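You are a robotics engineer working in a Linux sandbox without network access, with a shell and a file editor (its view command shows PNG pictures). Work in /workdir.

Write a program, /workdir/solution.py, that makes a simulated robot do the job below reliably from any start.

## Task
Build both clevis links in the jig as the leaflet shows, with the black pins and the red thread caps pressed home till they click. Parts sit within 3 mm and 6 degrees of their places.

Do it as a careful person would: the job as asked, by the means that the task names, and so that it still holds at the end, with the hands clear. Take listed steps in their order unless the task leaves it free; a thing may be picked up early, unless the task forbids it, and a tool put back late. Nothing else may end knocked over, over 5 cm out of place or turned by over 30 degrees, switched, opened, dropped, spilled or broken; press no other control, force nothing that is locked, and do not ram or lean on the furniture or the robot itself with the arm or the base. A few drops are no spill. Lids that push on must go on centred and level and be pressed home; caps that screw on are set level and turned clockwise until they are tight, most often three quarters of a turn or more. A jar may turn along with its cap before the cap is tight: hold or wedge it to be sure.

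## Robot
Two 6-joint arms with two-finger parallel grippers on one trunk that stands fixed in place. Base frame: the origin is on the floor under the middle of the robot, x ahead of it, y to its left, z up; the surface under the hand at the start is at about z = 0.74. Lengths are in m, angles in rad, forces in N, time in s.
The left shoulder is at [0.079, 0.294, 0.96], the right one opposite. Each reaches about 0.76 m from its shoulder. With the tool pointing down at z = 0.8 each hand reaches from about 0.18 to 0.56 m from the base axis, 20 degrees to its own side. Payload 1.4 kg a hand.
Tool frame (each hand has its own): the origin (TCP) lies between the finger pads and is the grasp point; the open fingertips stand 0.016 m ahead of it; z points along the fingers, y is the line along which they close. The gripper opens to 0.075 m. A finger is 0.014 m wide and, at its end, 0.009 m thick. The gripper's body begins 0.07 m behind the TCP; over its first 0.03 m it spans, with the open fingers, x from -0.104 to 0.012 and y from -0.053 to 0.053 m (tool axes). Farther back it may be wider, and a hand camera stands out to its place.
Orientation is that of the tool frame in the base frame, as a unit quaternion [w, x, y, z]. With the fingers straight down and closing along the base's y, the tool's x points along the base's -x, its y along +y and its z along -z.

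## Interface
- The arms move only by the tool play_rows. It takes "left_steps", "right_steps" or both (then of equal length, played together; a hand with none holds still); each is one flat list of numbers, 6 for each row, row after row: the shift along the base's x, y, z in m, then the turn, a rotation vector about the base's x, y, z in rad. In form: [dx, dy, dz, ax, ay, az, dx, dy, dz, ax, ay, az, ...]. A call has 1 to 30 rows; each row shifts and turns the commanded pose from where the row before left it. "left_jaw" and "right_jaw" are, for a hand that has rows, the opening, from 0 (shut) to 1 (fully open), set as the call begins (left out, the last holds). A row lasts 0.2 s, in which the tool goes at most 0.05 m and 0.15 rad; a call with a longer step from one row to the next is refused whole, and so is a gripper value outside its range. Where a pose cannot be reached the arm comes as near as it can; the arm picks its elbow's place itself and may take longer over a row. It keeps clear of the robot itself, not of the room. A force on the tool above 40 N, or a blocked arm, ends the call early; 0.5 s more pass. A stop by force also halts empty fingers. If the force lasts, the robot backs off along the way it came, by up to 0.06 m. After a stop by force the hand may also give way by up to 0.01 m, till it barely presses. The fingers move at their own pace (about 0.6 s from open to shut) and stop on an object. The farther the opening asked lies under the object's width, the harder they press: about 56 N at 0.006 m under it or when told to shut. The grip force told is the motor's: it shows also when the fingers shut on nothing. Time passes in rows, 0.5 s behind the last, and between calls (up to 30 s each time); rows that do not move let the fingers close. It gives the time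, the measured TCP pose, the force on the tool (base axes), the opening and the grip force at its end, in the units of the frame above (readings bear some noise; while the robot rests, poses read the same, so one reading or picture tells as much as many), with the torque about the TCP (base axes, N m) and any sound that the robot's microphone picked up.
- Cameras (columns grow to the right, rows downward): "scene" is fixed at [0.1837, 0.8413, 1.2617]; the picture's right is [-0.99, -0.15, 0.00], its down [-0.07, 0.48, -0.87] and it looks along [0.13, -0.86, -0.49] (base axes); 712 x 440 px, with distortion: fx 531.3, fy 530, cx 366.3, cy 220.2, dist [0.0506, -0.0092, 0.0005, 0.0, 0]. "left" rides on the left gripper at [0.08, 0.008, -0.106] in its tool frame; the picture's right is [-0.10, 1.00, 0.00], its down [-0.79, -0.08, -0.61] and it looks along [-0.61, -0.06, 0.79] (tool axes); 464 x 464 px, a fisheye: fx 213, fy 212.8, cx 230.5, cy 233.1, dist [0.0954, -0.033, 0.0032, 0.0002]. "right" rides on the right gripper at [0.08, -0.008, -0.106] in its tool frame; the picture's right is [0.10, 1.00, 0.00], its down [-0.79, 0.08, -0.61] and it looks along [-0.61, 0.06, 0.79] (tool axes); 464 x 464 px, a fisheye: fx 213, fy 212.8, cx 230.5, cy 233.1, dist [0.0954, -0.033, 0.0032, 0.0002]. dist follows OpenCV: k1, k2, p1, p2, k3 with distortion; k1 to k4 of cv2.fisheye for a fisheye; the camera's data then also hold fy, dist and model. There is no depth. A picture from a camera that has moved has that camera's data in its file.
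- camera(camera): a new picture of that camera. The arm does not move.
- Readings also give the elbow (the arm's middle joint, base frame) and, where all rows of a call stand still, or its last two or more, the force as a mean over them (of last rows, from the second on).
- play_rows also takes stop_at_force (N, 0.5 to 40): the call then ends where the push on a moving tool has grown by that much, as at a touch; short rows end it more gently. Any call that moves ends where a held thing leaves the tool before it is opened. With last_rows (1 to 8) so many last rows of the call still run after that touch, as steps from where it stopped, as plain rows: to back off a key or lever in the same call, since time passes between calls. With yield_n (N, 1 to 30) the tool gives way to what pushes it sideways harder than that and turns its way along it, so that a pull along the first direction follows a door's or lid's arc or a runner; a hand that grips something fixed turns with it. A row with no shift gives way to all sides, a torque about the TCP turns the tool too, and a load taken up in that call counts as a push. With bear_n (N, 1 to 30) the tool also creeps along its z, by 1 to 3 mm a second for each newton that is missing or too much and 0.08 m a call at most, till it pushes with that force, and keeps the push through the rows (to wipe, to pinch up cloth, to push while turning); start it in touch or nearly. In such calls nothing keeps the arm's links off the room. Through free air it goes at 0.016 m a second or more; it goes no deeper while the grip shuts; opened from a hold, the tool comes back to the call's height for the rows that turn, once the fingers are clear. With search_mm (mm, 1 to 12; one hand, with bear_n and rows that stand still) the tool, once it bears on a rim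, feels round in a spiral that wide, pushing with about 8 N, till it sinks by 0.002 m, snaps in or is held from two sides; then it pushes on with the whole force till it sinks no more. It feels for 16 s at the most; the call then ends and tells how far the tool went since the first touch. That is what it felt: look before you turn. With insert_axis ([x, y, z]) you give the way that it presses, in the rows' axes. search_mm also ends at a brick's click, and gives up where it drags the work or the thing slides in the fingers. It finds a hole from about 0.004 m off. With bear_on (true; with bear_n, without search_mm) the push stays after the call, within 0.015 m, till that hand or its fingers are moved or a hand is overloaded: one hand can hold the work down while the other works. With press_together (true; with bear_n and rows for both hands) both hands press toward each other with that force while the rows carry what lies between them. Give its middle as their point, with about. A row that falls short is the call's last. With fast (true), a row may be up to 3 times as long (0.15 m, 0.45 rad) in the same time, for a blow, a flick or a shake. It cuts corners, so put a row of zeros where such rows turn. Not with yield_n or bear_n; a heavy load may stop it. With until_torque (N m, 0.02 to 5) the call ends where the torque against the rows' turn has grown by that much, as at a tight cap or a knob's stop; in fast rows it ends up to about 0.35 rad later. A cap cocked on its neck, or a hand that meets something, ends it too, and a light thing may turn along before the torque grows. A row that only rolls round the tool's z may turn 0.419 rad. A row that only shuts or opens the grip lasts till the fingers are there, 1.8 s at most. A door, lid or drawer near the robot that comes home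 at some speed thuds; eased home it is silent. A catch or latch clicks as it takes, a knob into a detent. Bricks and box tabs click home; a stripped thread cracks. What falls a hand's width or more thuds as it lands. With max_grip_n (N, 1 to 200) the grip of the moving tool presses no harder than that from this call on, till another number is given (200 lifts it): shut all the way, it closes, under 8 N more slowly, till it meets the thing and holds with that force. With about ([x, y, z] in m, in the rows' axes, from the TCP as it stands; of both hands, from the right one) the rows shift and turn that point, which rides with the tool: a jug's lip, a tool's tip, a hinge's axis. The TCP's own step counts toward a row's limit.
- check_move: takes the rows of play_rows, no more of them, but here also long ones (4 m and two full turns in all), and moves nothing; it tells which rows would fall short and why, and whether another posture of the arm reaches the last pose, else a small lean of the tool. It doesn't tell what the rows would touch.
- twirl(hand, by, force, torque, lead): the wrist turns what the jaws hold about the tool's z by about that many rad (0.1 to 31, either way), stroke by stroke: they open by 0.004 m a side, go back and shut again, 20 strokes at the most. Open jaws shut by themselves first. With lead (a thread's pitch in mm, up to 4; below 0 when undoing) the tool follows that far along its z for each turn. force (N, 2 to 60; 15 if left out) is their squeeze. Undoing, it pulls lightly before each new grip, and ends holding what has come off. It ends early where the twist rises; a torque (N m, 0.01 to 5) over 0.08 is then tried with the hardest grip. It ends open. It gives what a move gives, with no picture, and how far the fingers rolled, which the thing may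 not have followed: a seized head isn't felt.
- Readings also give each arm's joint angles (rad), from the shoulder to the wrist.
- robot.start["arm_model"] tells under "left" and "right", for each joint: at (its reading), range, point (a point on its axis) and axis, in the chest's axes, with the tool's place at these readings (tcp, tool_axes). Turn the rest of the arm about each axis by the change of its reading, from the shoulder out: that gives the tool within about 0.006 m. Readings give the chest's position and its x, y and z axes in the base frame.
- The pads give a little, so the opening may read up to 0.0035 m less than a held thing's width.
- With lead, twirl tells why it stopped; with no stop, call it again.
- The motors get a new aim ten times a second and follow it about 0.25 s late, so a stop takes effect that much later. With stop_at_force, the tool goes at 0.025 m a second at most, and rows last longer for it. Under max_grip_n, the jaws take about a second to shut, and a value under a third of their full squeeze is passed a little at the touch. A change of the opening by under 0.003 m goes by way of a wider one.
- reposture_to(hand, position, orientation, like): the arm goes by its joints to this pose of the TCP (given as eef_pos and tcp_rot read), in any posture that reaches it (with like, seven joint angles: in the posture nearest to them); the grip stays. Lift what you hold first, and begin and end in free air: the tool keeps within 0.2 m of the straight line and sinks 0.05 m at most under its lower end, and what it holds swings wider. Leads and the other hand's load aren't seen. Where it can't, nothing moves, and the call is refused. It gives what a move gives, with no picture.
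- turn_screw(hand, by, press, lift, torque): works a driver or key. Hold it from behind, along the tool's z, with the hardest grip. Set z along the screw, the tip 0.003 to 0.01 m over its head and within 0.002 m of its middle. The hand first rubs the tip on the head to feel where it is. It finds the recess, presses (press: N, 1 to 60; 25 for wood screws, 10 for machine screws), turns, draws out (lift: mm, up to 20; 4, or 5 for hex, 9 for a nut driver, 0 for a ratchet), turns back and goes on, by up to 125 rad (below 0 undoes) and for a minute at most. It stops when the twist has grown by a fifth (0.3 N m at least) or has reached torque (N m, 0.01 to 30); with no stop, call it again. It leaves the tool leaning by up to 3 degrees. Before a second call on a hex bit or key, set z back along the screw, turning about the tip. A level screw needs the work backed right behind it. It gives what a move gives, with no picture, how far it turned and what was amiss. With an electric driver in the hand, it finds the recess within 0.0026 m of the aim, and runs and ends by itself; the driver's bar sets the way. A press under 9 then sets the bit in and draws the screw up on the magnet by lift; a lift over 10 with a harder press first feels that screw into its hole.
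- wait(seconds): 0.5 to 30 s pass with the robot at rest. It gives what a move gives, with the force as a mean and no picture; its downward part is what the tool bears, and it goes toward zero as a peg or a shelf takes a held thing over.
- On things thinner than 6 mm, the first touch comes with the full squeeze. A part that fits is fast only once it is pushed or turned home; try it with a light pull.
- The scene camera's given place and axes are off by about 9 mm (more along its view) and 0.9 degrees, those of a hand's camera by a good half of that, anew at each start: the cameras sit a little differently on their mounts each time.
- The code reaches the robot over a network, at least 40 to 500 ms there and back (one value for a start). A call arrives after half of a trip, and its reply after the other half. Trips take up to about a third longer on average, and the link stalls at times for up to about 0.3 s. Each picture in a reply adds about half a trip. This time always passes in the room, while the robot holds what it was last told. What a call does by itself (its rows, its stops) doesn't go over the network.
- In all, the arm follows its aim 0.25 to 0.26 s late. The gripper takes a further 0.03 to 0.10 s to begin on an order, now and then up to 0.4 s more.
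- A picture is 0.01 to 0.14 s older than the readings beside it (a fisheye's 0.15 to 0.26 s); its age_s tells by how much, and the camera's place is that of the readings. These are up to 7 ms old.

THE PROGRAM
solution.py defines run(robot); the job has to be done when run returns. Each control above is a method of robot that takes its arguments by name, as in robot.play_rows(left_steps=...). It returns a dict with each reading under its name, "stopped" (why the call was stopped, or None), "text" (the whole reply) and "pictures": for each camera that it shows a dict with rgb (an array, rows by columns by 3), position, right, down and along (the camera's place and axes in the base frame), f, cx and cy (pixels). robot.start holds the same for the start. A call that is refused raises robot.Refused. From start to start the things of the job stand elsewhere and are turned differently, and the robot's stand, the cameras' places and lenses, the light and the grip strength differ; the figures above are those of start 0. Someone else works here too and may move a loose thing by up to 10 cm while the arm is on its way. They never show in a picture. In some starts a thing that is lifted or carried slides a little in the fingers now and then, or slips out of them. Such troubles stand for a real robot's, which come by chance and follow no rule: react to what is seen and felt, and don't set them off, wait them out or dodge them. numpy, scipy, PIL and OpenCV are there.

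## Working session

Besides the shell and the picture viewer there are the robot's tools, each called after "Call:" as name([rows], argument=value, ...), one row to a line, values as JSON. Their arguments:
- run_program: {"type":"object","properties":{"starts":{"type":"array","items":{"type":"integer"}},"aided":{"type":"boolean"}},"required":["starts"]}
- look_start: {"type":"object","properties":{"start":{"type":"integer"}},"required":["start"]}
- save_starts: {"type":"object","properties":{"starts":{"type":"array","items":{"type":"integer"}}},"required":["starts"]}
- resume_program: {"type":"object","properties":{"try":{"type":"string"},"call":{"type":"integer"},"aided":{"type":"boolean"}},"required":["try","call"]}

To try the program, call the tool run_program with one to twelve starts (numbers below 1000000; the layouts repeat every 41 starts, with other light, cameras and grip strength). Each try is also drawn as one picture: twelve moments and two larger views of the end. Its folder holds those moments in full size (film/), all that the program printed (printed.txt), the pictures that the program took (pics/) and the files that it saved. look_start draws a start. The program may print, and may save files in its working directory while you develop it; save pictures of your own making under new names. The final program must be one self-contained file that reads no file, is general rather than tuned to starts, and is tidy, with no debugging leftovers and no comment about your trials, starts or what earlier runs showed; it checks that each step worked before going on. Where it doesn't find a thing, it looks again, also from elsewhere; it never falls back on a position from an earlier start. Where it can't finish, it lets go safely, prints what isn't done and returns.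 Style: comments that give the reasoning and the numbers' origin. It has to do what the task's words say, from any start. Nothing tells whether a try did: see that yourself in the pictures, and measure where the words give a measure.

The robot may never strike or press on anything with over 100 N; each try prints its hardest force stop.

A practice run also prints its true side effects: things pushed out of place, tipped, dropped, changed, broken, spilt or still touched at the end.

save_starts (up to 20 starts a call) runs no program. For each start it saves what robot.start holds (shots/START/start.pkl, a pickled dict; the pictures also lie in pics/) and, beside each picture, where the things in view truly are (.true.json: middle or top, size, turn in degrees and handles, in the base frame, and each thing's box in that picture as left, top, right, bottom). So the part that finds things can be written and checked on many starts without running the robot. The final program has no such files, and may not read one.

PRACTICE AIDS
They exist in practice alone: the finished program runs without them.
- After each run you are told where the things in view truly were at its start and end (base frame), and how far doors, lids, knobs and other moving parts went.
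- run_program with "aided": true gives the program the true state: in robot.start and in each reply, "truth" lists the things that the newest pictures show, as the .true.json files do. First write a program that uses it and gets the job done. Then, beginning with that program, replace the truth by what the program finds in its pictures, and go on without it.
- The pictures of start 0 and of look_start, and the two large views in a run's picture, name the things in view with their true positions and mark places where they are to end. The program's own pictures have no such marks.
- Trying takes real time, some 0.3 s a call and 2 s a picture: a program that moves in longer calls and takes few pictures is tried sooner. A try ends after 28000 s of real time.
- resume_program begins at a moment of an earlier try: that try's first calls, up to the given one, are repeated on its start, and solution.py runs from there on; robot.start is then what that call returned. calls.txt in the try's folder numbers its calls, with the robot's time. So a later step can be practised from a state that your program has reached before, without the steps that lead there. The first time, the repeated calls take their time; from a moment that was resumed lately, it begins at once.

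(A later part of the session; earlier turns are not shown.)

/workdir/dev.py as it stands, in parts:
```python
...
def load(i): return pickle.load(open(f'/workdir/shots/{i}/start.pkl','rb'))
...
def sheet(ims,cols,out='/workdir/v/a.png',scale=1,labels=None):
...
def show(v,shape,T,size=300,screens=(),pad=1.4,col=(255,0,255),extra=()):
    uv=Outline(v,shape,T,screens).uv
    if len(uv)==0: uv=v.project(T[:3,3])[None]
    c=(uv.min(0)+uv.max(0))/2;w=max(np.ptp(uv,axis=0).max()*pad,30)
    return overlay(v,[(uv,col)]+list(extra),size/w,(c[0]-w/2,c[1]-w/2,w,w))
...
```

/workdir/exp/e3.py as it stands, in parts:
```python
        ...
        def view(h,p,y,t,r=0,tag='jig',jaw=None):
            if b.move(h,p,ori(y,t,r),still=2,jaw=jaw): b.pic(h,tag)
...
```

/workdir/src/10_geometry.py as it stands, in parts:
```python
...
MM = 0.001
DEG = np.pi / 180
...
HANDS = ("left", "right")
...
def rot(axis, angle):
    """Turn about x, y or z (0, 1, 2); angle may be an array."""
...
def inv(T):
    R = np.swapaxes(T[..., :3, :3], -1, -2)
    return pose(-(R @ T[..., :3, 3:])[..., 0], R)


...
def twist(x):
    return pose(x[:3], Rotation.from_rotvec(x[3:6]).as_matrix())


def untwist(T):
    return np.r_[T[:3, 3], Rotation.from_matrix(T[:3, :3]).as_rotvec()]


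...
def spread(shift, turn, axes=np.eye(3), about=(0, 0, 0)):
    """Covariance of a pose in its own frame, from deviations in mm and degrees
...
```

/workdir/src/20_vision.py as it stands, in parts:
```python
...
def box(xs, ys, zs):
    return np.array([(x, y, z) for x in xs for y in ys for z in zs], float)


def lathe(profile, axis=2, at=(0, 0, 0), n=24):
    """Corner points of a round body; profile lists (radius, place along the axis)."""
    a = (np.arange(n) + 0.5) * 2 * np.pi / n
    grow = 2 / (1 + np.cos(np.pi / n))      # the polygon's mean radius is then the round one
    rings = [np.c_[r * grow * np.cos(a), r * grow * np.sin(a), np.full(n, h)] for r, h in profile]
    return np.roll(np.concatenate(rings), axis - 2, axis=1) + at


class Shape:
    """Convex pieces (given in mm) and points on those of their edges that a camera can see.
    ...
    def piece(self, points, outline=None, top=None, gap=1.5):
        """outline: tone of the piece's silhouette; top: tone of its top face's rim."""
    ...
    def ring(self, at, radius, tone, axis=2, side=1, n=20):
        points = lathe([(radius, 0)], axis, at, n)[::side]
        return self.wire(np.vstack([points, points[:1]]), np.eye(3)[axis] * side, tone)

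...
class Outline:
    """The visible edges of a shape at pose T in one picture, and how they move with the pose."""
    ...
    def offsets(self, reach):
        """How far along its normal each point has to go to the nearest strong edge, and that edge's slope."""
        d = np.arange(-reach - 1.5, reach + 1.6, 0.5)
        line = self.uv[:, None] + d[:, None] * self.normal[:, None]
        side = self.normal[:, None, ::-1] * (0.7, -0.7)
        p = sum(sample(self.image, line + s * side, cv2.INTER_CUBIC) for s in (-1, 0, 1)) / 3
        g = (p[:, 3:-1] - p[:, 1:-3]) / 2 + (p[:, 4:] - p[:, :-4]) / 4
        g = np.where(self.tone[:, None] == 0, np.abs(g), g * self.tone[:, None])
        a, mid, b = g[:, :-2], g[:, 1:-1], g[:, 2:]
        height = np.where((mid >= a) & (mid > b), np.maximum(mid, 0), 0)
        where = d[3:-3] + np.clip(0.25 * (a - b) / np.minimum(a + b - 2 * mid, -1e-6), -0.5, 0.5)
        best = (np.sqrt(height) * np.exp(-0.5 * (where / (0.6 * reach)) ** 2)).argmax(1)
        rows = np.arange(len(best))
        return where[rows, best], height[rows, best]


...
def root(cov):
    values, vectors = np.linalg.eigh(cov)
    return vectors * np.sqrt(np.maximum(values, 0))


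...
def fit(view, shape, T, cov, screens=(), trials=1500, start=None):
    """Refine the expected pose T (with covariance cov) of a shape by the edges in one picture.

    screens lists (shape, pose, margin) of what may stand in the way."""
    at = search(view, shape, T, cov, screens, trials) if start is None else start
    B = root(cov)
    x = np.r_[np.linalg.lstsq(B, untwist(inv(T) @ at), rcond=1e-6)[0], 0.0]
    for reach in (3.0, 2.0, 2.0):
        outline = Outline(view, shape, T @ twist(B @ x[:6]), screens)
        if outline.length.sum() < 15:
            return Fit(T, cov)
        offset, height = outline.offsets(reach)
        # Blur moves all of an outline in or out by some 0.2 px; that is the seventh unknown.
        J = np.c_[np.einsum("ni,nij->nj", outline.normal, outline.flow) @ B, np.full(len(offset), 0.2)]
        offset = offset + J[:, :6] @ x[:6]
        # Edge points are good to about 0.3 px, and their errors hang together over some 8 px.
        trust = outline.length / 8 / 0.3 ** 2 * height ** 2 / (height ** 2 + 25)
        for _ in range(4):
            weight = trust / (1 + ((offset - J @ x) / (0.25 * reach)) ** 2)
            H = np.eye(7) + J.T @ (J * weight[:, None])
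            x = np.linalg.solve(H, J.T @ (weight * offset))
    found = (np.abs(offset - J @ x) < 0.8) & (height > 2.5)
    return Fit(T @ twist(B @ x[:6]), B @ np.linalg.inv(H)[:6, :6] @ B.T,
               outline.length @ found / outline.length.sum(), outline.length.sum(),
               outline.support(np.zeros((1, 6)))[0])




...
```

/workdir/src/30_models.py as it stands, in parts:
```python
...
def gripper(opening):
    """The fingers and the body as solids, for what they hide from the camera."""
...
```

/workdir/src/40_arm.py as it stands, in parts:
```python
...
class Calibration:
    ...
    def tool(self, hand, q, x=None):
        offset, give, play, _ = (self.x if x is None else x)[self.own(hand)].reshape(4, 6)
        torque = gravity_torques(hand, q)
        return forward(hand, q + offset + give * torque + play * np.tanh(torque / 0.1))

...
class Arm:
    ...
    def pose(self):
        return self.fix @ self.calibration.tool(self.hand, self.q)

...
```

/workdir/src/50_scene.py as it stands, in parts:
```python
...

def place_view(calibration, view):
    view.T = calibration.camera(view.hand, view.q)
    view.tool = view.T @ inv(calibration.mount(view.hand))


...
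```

View /workdir/v/a.png

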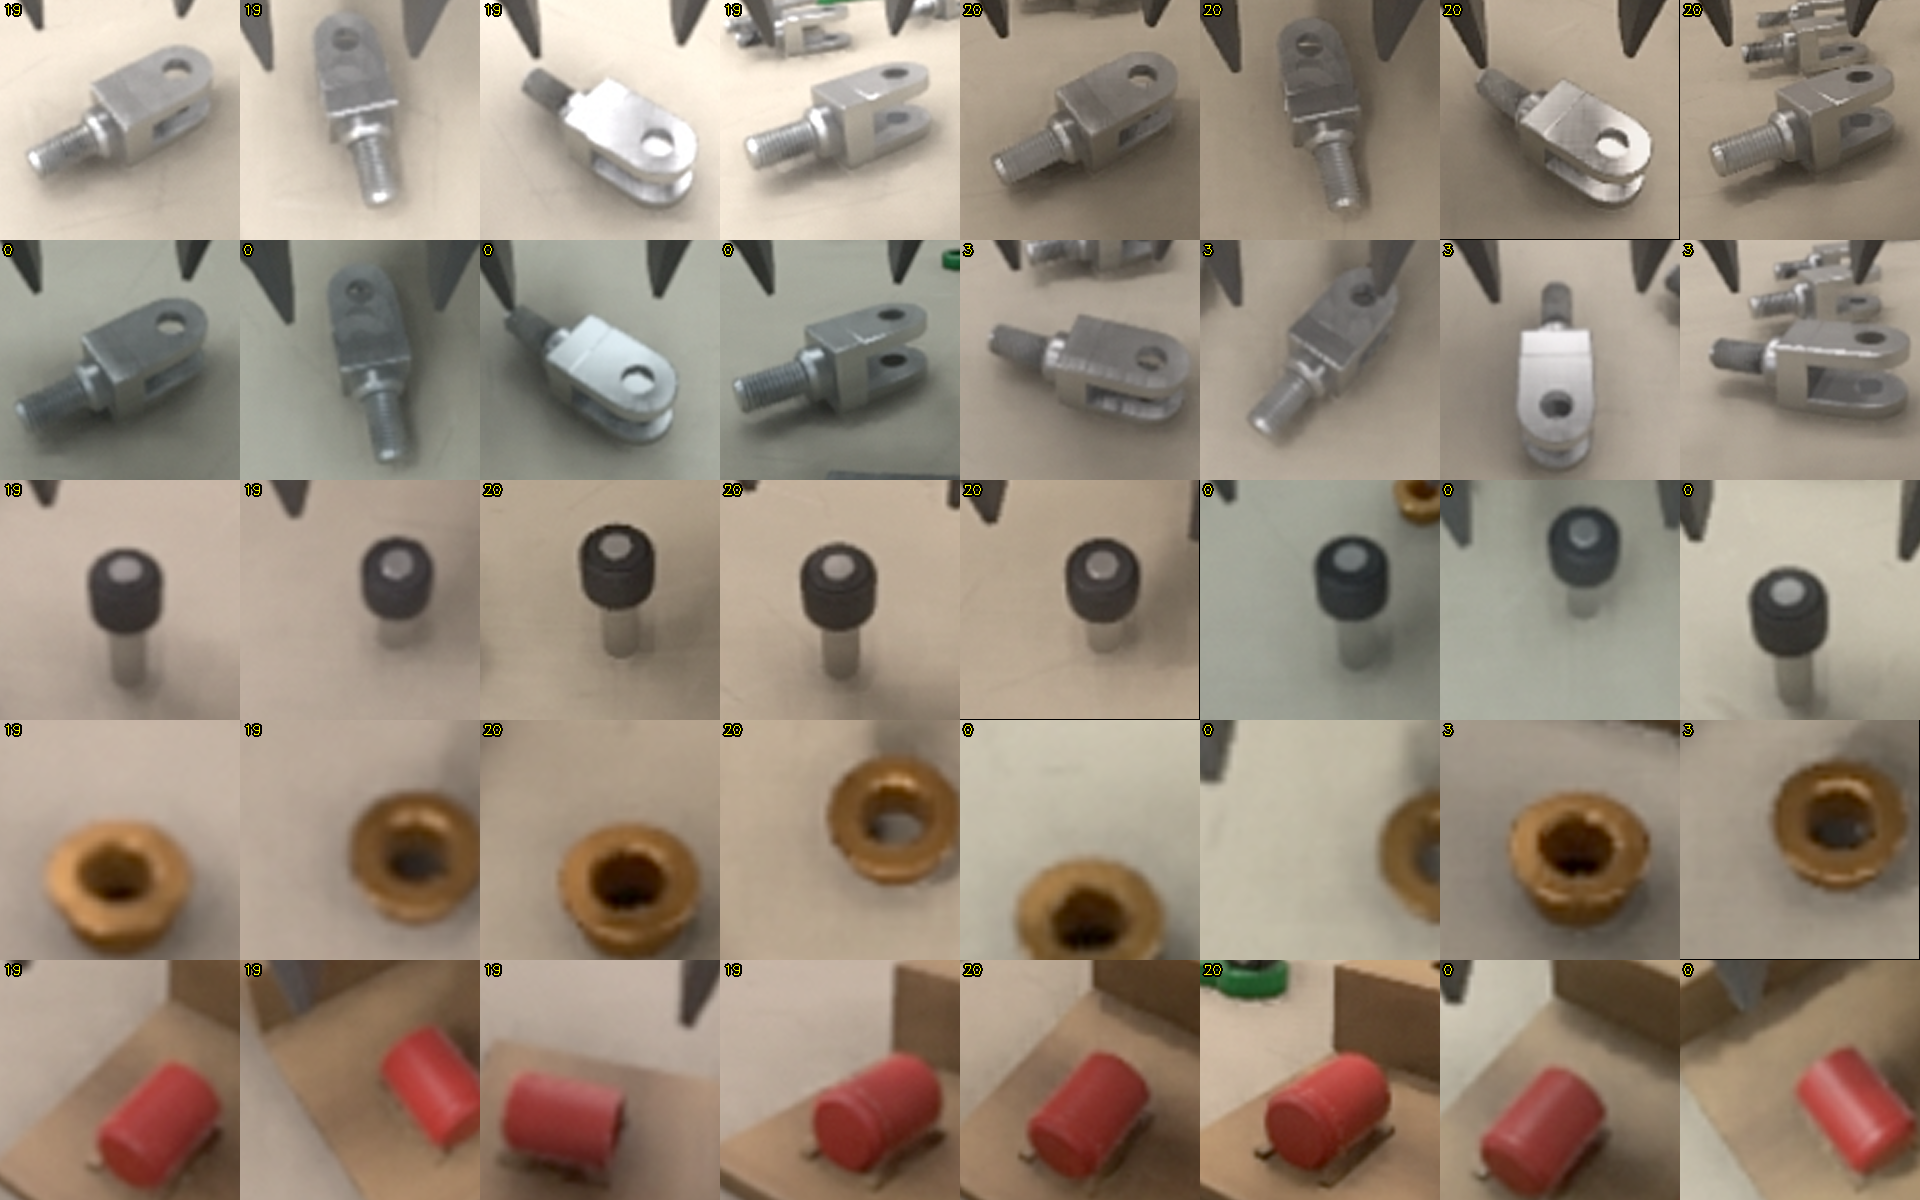

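```bash
cd /workdir && python3 - <<'E'
s=open('src/20_vision.py').read()
s=s.replace('''        g = np.where(self.tone[:, None] == 0, np.abs(g), g * self.tone[:, None])
        a, mid, b = g[:, :-2], g[:, 1:-1], g[:, 2:]''','''        like = np.where(self.tone[:, None] == 0, np.abs(g), g * self.tone[:, None])
        a, mid, b = like[:, :-2], like[:, 1:-1], like[:, 2:]''')
s=s.replace("return where[rows, best], height[rows, best]","return where[rows, best], height[rows, best] * np.sign(g[rows, best + 1])")
s=s.replace("# Blur moves all of an outline in or out by some 0.2 px; that is the seventh unknown.","# Blur moves all edges toward their dark or bright side by some 0.2 px; that is the seventh unknown.")
s=s.replace("np.full(len(offset), 0.2)]","0.2 * np.sign(height)]")
s=s.replace("(height > 2.5)","(np.abs(height) > 2.5)")
open('src/20_vision.py','w').write(s)
s=open('src/50_scene.py').read()
s=s.replace('''def place_view(''','''def table_colour(views):
    """The colour of the bare table, which fills most of these pictures' upper halves."""
    pixels = np.vstack([view.rgb[40:200:4, 110:350:4].reshape(-1, 3) for view in views])
    grey = pixels.mean(1)
    return np.median(pixels[(grey > np.percentile(grey, 60)) & (grey <= np.percentile(grey, 90))], axis=0)


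def place_view(''')
open('src/50_scene.py','w').write(s)
E
cat > exp/ba2.py <<'E'
exec(open('/workdir/dev.py').read())
from scipy.spatial import cKDTree
def arc(cx,r,a0,a1,n):
    a=np.radians(np.linspace(a0,a1,n));return np.c_[cx+r*np.cos(a),r*np.sin(a)]
def prism(xy,z0,z1): return np.vstack([np.c_[xy,np.full(len(xy),z)] for z in(z0,z1)])
def fork(p,g=1.5):
    s=Shape();ear=np.vstack([arc(0,p['w'],90,270,11),[(p['xb'],-p['w']),(p['xb'],p['w'])]])
    s.piece(prism(ear,p['s'],p['h']),0,0,g).piece(prism(ear,-p['h'],-p['s']),0,0,g)
    s.piece(box((p['xs'],p['xb']-.02),(.02-p['w'],p['w']-.02),(.02-p['h'],p['h']-.02)),0,gap=g)
    s.piece(lathe([(p['rc'],p['xb']),(p['rc'],p['xc']-1),(p['rc']-1,p['xc'])],0,n=16),0,gap=g)
    s.piece(lathe([(p['rs'],p['xc']),(p['rs'],p['xe']-1.2),(p['rs']-1.2,p['xe'])],0,n=16),0,gap=g)
    return s.ring((0,0,p['h']),p['rh'],0,n=14)
def bush(p,g=1.5):
    s=Shape((1,0,-1)).piece(lathe([(p['rf'],5.5-p['t']),(p['rf'],5.5)]),1,gap=g).piece(lathe([(p['rb']-p['c'],-p['lo']),(p['rb'],p['c']-p['lo']),(p['rb'],5.5-p['t'])]),1,gap=g)
    return s.ring((0,0,5.5),p['ri'],-1,n=16)
def pin(p,g=1.5):
    s=Shape().piece(lathe([(p['r']-p['c2'],p['z0']),(p['r'],p['z0']+p['c2']),(p['r'],p['z1']-p['c']),(p['r']-p['c'],p['z1'])]),-1,gap=g)
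    s.piece(lathe([(p['rt'],-p['lo']),(p['rs'],2-p['lo']),(p['rs'],p['z0'])],n=16),0,gap=g)
    return s.ring((0,0,21.5),p['rd'],1,n=12)
def cap(p,g=1.5): return Shape((1,-1,0)).piece(lathe([(p['r'],-p['l']),(p['r'],p['l']-p['c']),(p['r']-p['c'],p['l'])]),1,gap=g)
def bar(p,g=1.5):
    s=Shape(p['ch']).piece(box((-p['e'],p['e']),(-p['w'],p['w']),(-p['h'],p['h'])),1,gap=g)
    for e in(1,-1):
        s.piece(lathe([(p['r'],-p['h']),(p['r'],p['h'])],at=(e*p['e'],0,0)),1,gap=g)
        s.ring((e*p['e'],0,p['h']),p['ri'],-1,n=16).ring((e*p['peg'],0,p['h']),p['rp'],-1,n=10)
    return s
def ba(fn,p,free,obs,iters=4,reach=2.5):
    "obs: [view,T,cov0,T0,screens]"
    for it in range(iters):
        S=fn(p);M=S.marks;tree=cKDTree(M[:,:3]);dP=[]
        key=lambda R:np.c_[R[:,:3],R[:,15]*1e-3]
        for k in free:
            q=dict(p);q[k]+=.002;M2=fn(q).marks;i=cKDTree(key(M2)).query(key(M))[1];d=(M2[i,:3]-M[:,:3])/.002;d[np.linalg.norm(d,axis=1)>3e-3]=0;dP.append(d/MM)
        dP=np.stack(dP,-1);n=len(free);N=n+1+6*len(obs);H=np.eye(N);H[:n,:n]*=.2;g=np.zeros(N);res=[];Bs=[]
        for j,(v,T,cov,T0,scr) in enumerate(obs):
            o=Outline(v,S,T,scr);off,h=o.offsets(reach);F=np.einsum('ni,nij->nj',o.normal,o.flow);B=root(cov);Bs.append(B)
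            J=np.zeros((len(off),N));J[:,:n]=np.einsum('ni,nik->nk',F[:,:3]*MM,dP[tree.query(o.P)[1]]);J[:,n]=.1*np.sign(h);J[:,n+1+6*j:n+7+6*j]=F@B
            w=o.length/8/.09*h**2/(h**2+25)/(1+(off/.6)**2);H+=J.T@(J*w[:,None]);g+=J.T@(w*off);res.append(off[np.abs(h)>3])
            g[n+1+6*j:n+7+6*j]-=np.linalg.lstsq(B,untwist(inv(T0)@T),rcond=1e-6)[0]
        x=np.linalg.solve(H,g);p=dict(p)
        for a,k in enumerate(free): p[k]+=x[a]
        for j,o in enumerate(obs): o[1]=o[1]@twist(Bs[j]@x[n+1+6*j:n+7+6*j])
    print({k:round(float(p[k]),2) for k in free},'bias',round(x[n]*.1,2),'med',np.median(np.abs(np.concatenate(res))).round(2),len(obs))
    return p
P=dict(steel=(fork,dict(w=12.3,h=12,s=6.5,xb=26,xs=16,rc=8.5,xc=33,rs=6,xe=57.5,rh=5.2),'h s xb xs rc xc rs xe rh'),
 bronze=(bush,dict(rf=9.8,t=2,rb=7.5,c=1,lo=5.5,ri=5.3),'t rb lo ri'),
 black=(pin,dict(r=9,z0=7,z1=20.5,c=2,c2=.5,rs=4.8,rt=3.8,lo=21.5,rd=4),'z0 z1 c rs lo rd'),
 red=(cap,dict(r=8.25,l=11,c=1),'r c'),
 blue=(bar,dict(ch=(-1,0,1),e=60,w=9,h=4.5,r=12.7,ri=7.7,peg=16,rp=4),'w h r ri peg rp'),
 green=(bar,dict(ch=(-.7,1,-.3),e=48,w=9,h=4.5,r=12.7,ri=7.7,peg=9,rp=4),'w h r ri peg rp'))
def truepose(t):
    y=t['yaw']*DEG;n=t['name'].split()[0];c=np.array(t['centre'])
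    if n=='steel': return pose(c,rot(2,y))@pose((-.0225,0,0))
    if n=='red': return pose(c,rot(2,y)@rot(0,np.pi/2))
    return pose(c,rot(2,y))
if __name__=='__main__':
    D=pickle.load(open('/workdir/exp/data10.pkl','rb'));ims=[]
    for st,(V,tr,C) in D.items():
        for v in V: v.rgb=v.rgb.astype(np.float32)
        for h in HANDS:
            W=[v for v in V if v.hand==h]
            if W:
                c=table_colour([v for v in W if v.tag=='survey'])
                for v in W: v.rgb*=180/c
    for name,(fn,p,free) in P.items():
        obs=[];S=fn(p)
        for st,(V,tr,C) in D.items():
            for v in V:
                if v.tag.startswith(name) and ('steel'==name or 'red'==name or 'True' not in v.tag):
                    t=min([t for t in tr if t['name'].startswith(name)],key=lambda t:np.linalg.norm(v.tool[:2,3]-t['centre'][:2]));T=truepose(t)
                    rd=name in('bronze','black');scr=[(gripper(v.width),v.tool,.002)]
                    cov=spread((7,7,2),(.5,.5,0 if rd else 1.5),T[:3,:3].T);f=fit(v,S,T,cov,scr,4000)
                    if f.match>.5: obs.append([v,f.T,cov,T,scr])
        p=ba(fn,p,free.split(),obs,5);S=fn(p)
        ims+=[show(o[0],S,o[1],240,o[4],1.2) for o in obs[::max(1,len(obs)//8)][:8 if name not in('blue','green') else 4]]
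    sheet(ims,8)
E
python3 exp/ba2.py
```

```text
{'h': 11.9, 's': 6.71, 'xb': 28.93, 'xs': 19.16, 'rc': 8.95, 'xc': 36.4, 'rs': 5.67, 'xe': 59.78, 'rh': 5.18} bias 0.08 med 0.35 42
{'t': 2.41, 'rb': 7.2, 'lo': 4.94, 'ri': 4.89} bias -0.04 med 0.22 12
{'z0': 8.21, 'z1': 20.87, 'c': 1.63, 'rs': 5.11, 'lo': 21.92, 'rd': 3.41} bias -0.29 med 0.34 17
{'r': 7.92, 'c': 1.88} bias 0.16 med 0.2 22
{'w': 8.43, 'h': 3.66, 'r': 12.27, 'ri': 8.13, 'peg': 16.0, 'rp': 3.75} bias -0.1 med 0.21 14
{'w': 8.69, 'h': 3.54, 'r': 12.37, 'ri': 8.1, 'peg': 8.96, 'rp': 3.64} bias -0.03 med 0.2 4
```

View /workdir/v/a.png

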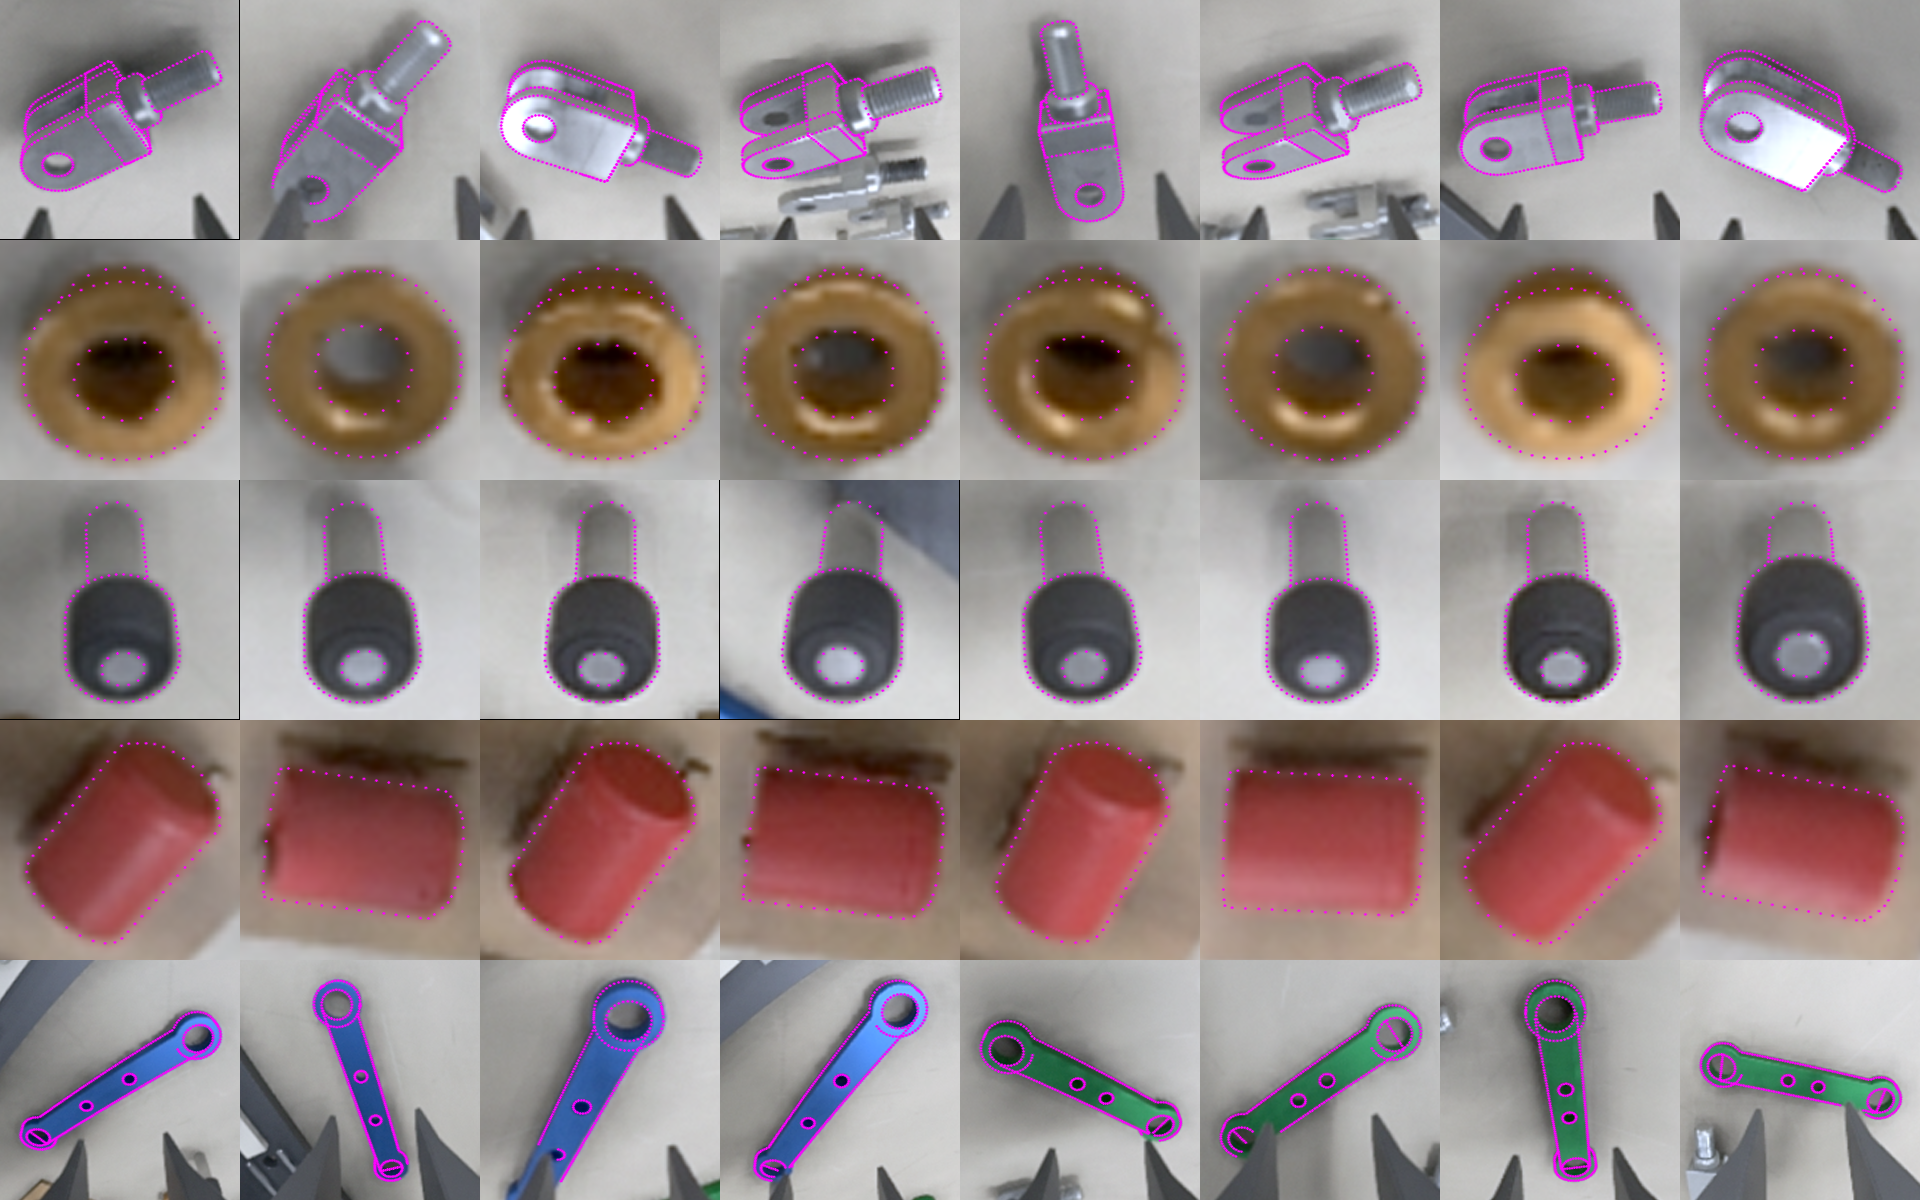

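```bash
cd /workdir; ls; wc -l src/*.py exp/*.py dev.py
```

```text
dev.py
exp
pics
plot.py
runs
shots
solution.py
src
start0
tl.py
v
  151 src/10_geometry.py
  264 src/20_vision.py
   55 src/30_models.py
  184 src/40_arm.py
  110 src/50_scene.py
   48 exp/ba.py
   76 exp/ba2.py
   30 exp/bafin.py
   45 exp/bajig.py
   35 exp/base0.py
   36 exp/base1.py
   52 exp/cam.py
   24 exp/e1.py
   73 exp/e2.py
   23 exp/e3.py
   48 exp/e4.py
   52 exp/e5.py
   36 exp/e6.py
   19 exp/e7.py
   26 exp/kin.py
   85 exp/shape.py
   13 exp/t1.py
   18 exp/t10.py
   10 exp/t11.py
   21 exp/t12.py
   15 exp/t13.py
   15 exp/t14.py
   20 exp/t2.py
    9 exp/t3.py
   39 exp/t4.py
    8 exp/t5.py
   12 exp/t6.py
    9 exp/t7.py
   16 exp/t8.py
   13 exp/t9.py
   44 dev.py
 1734 total
```

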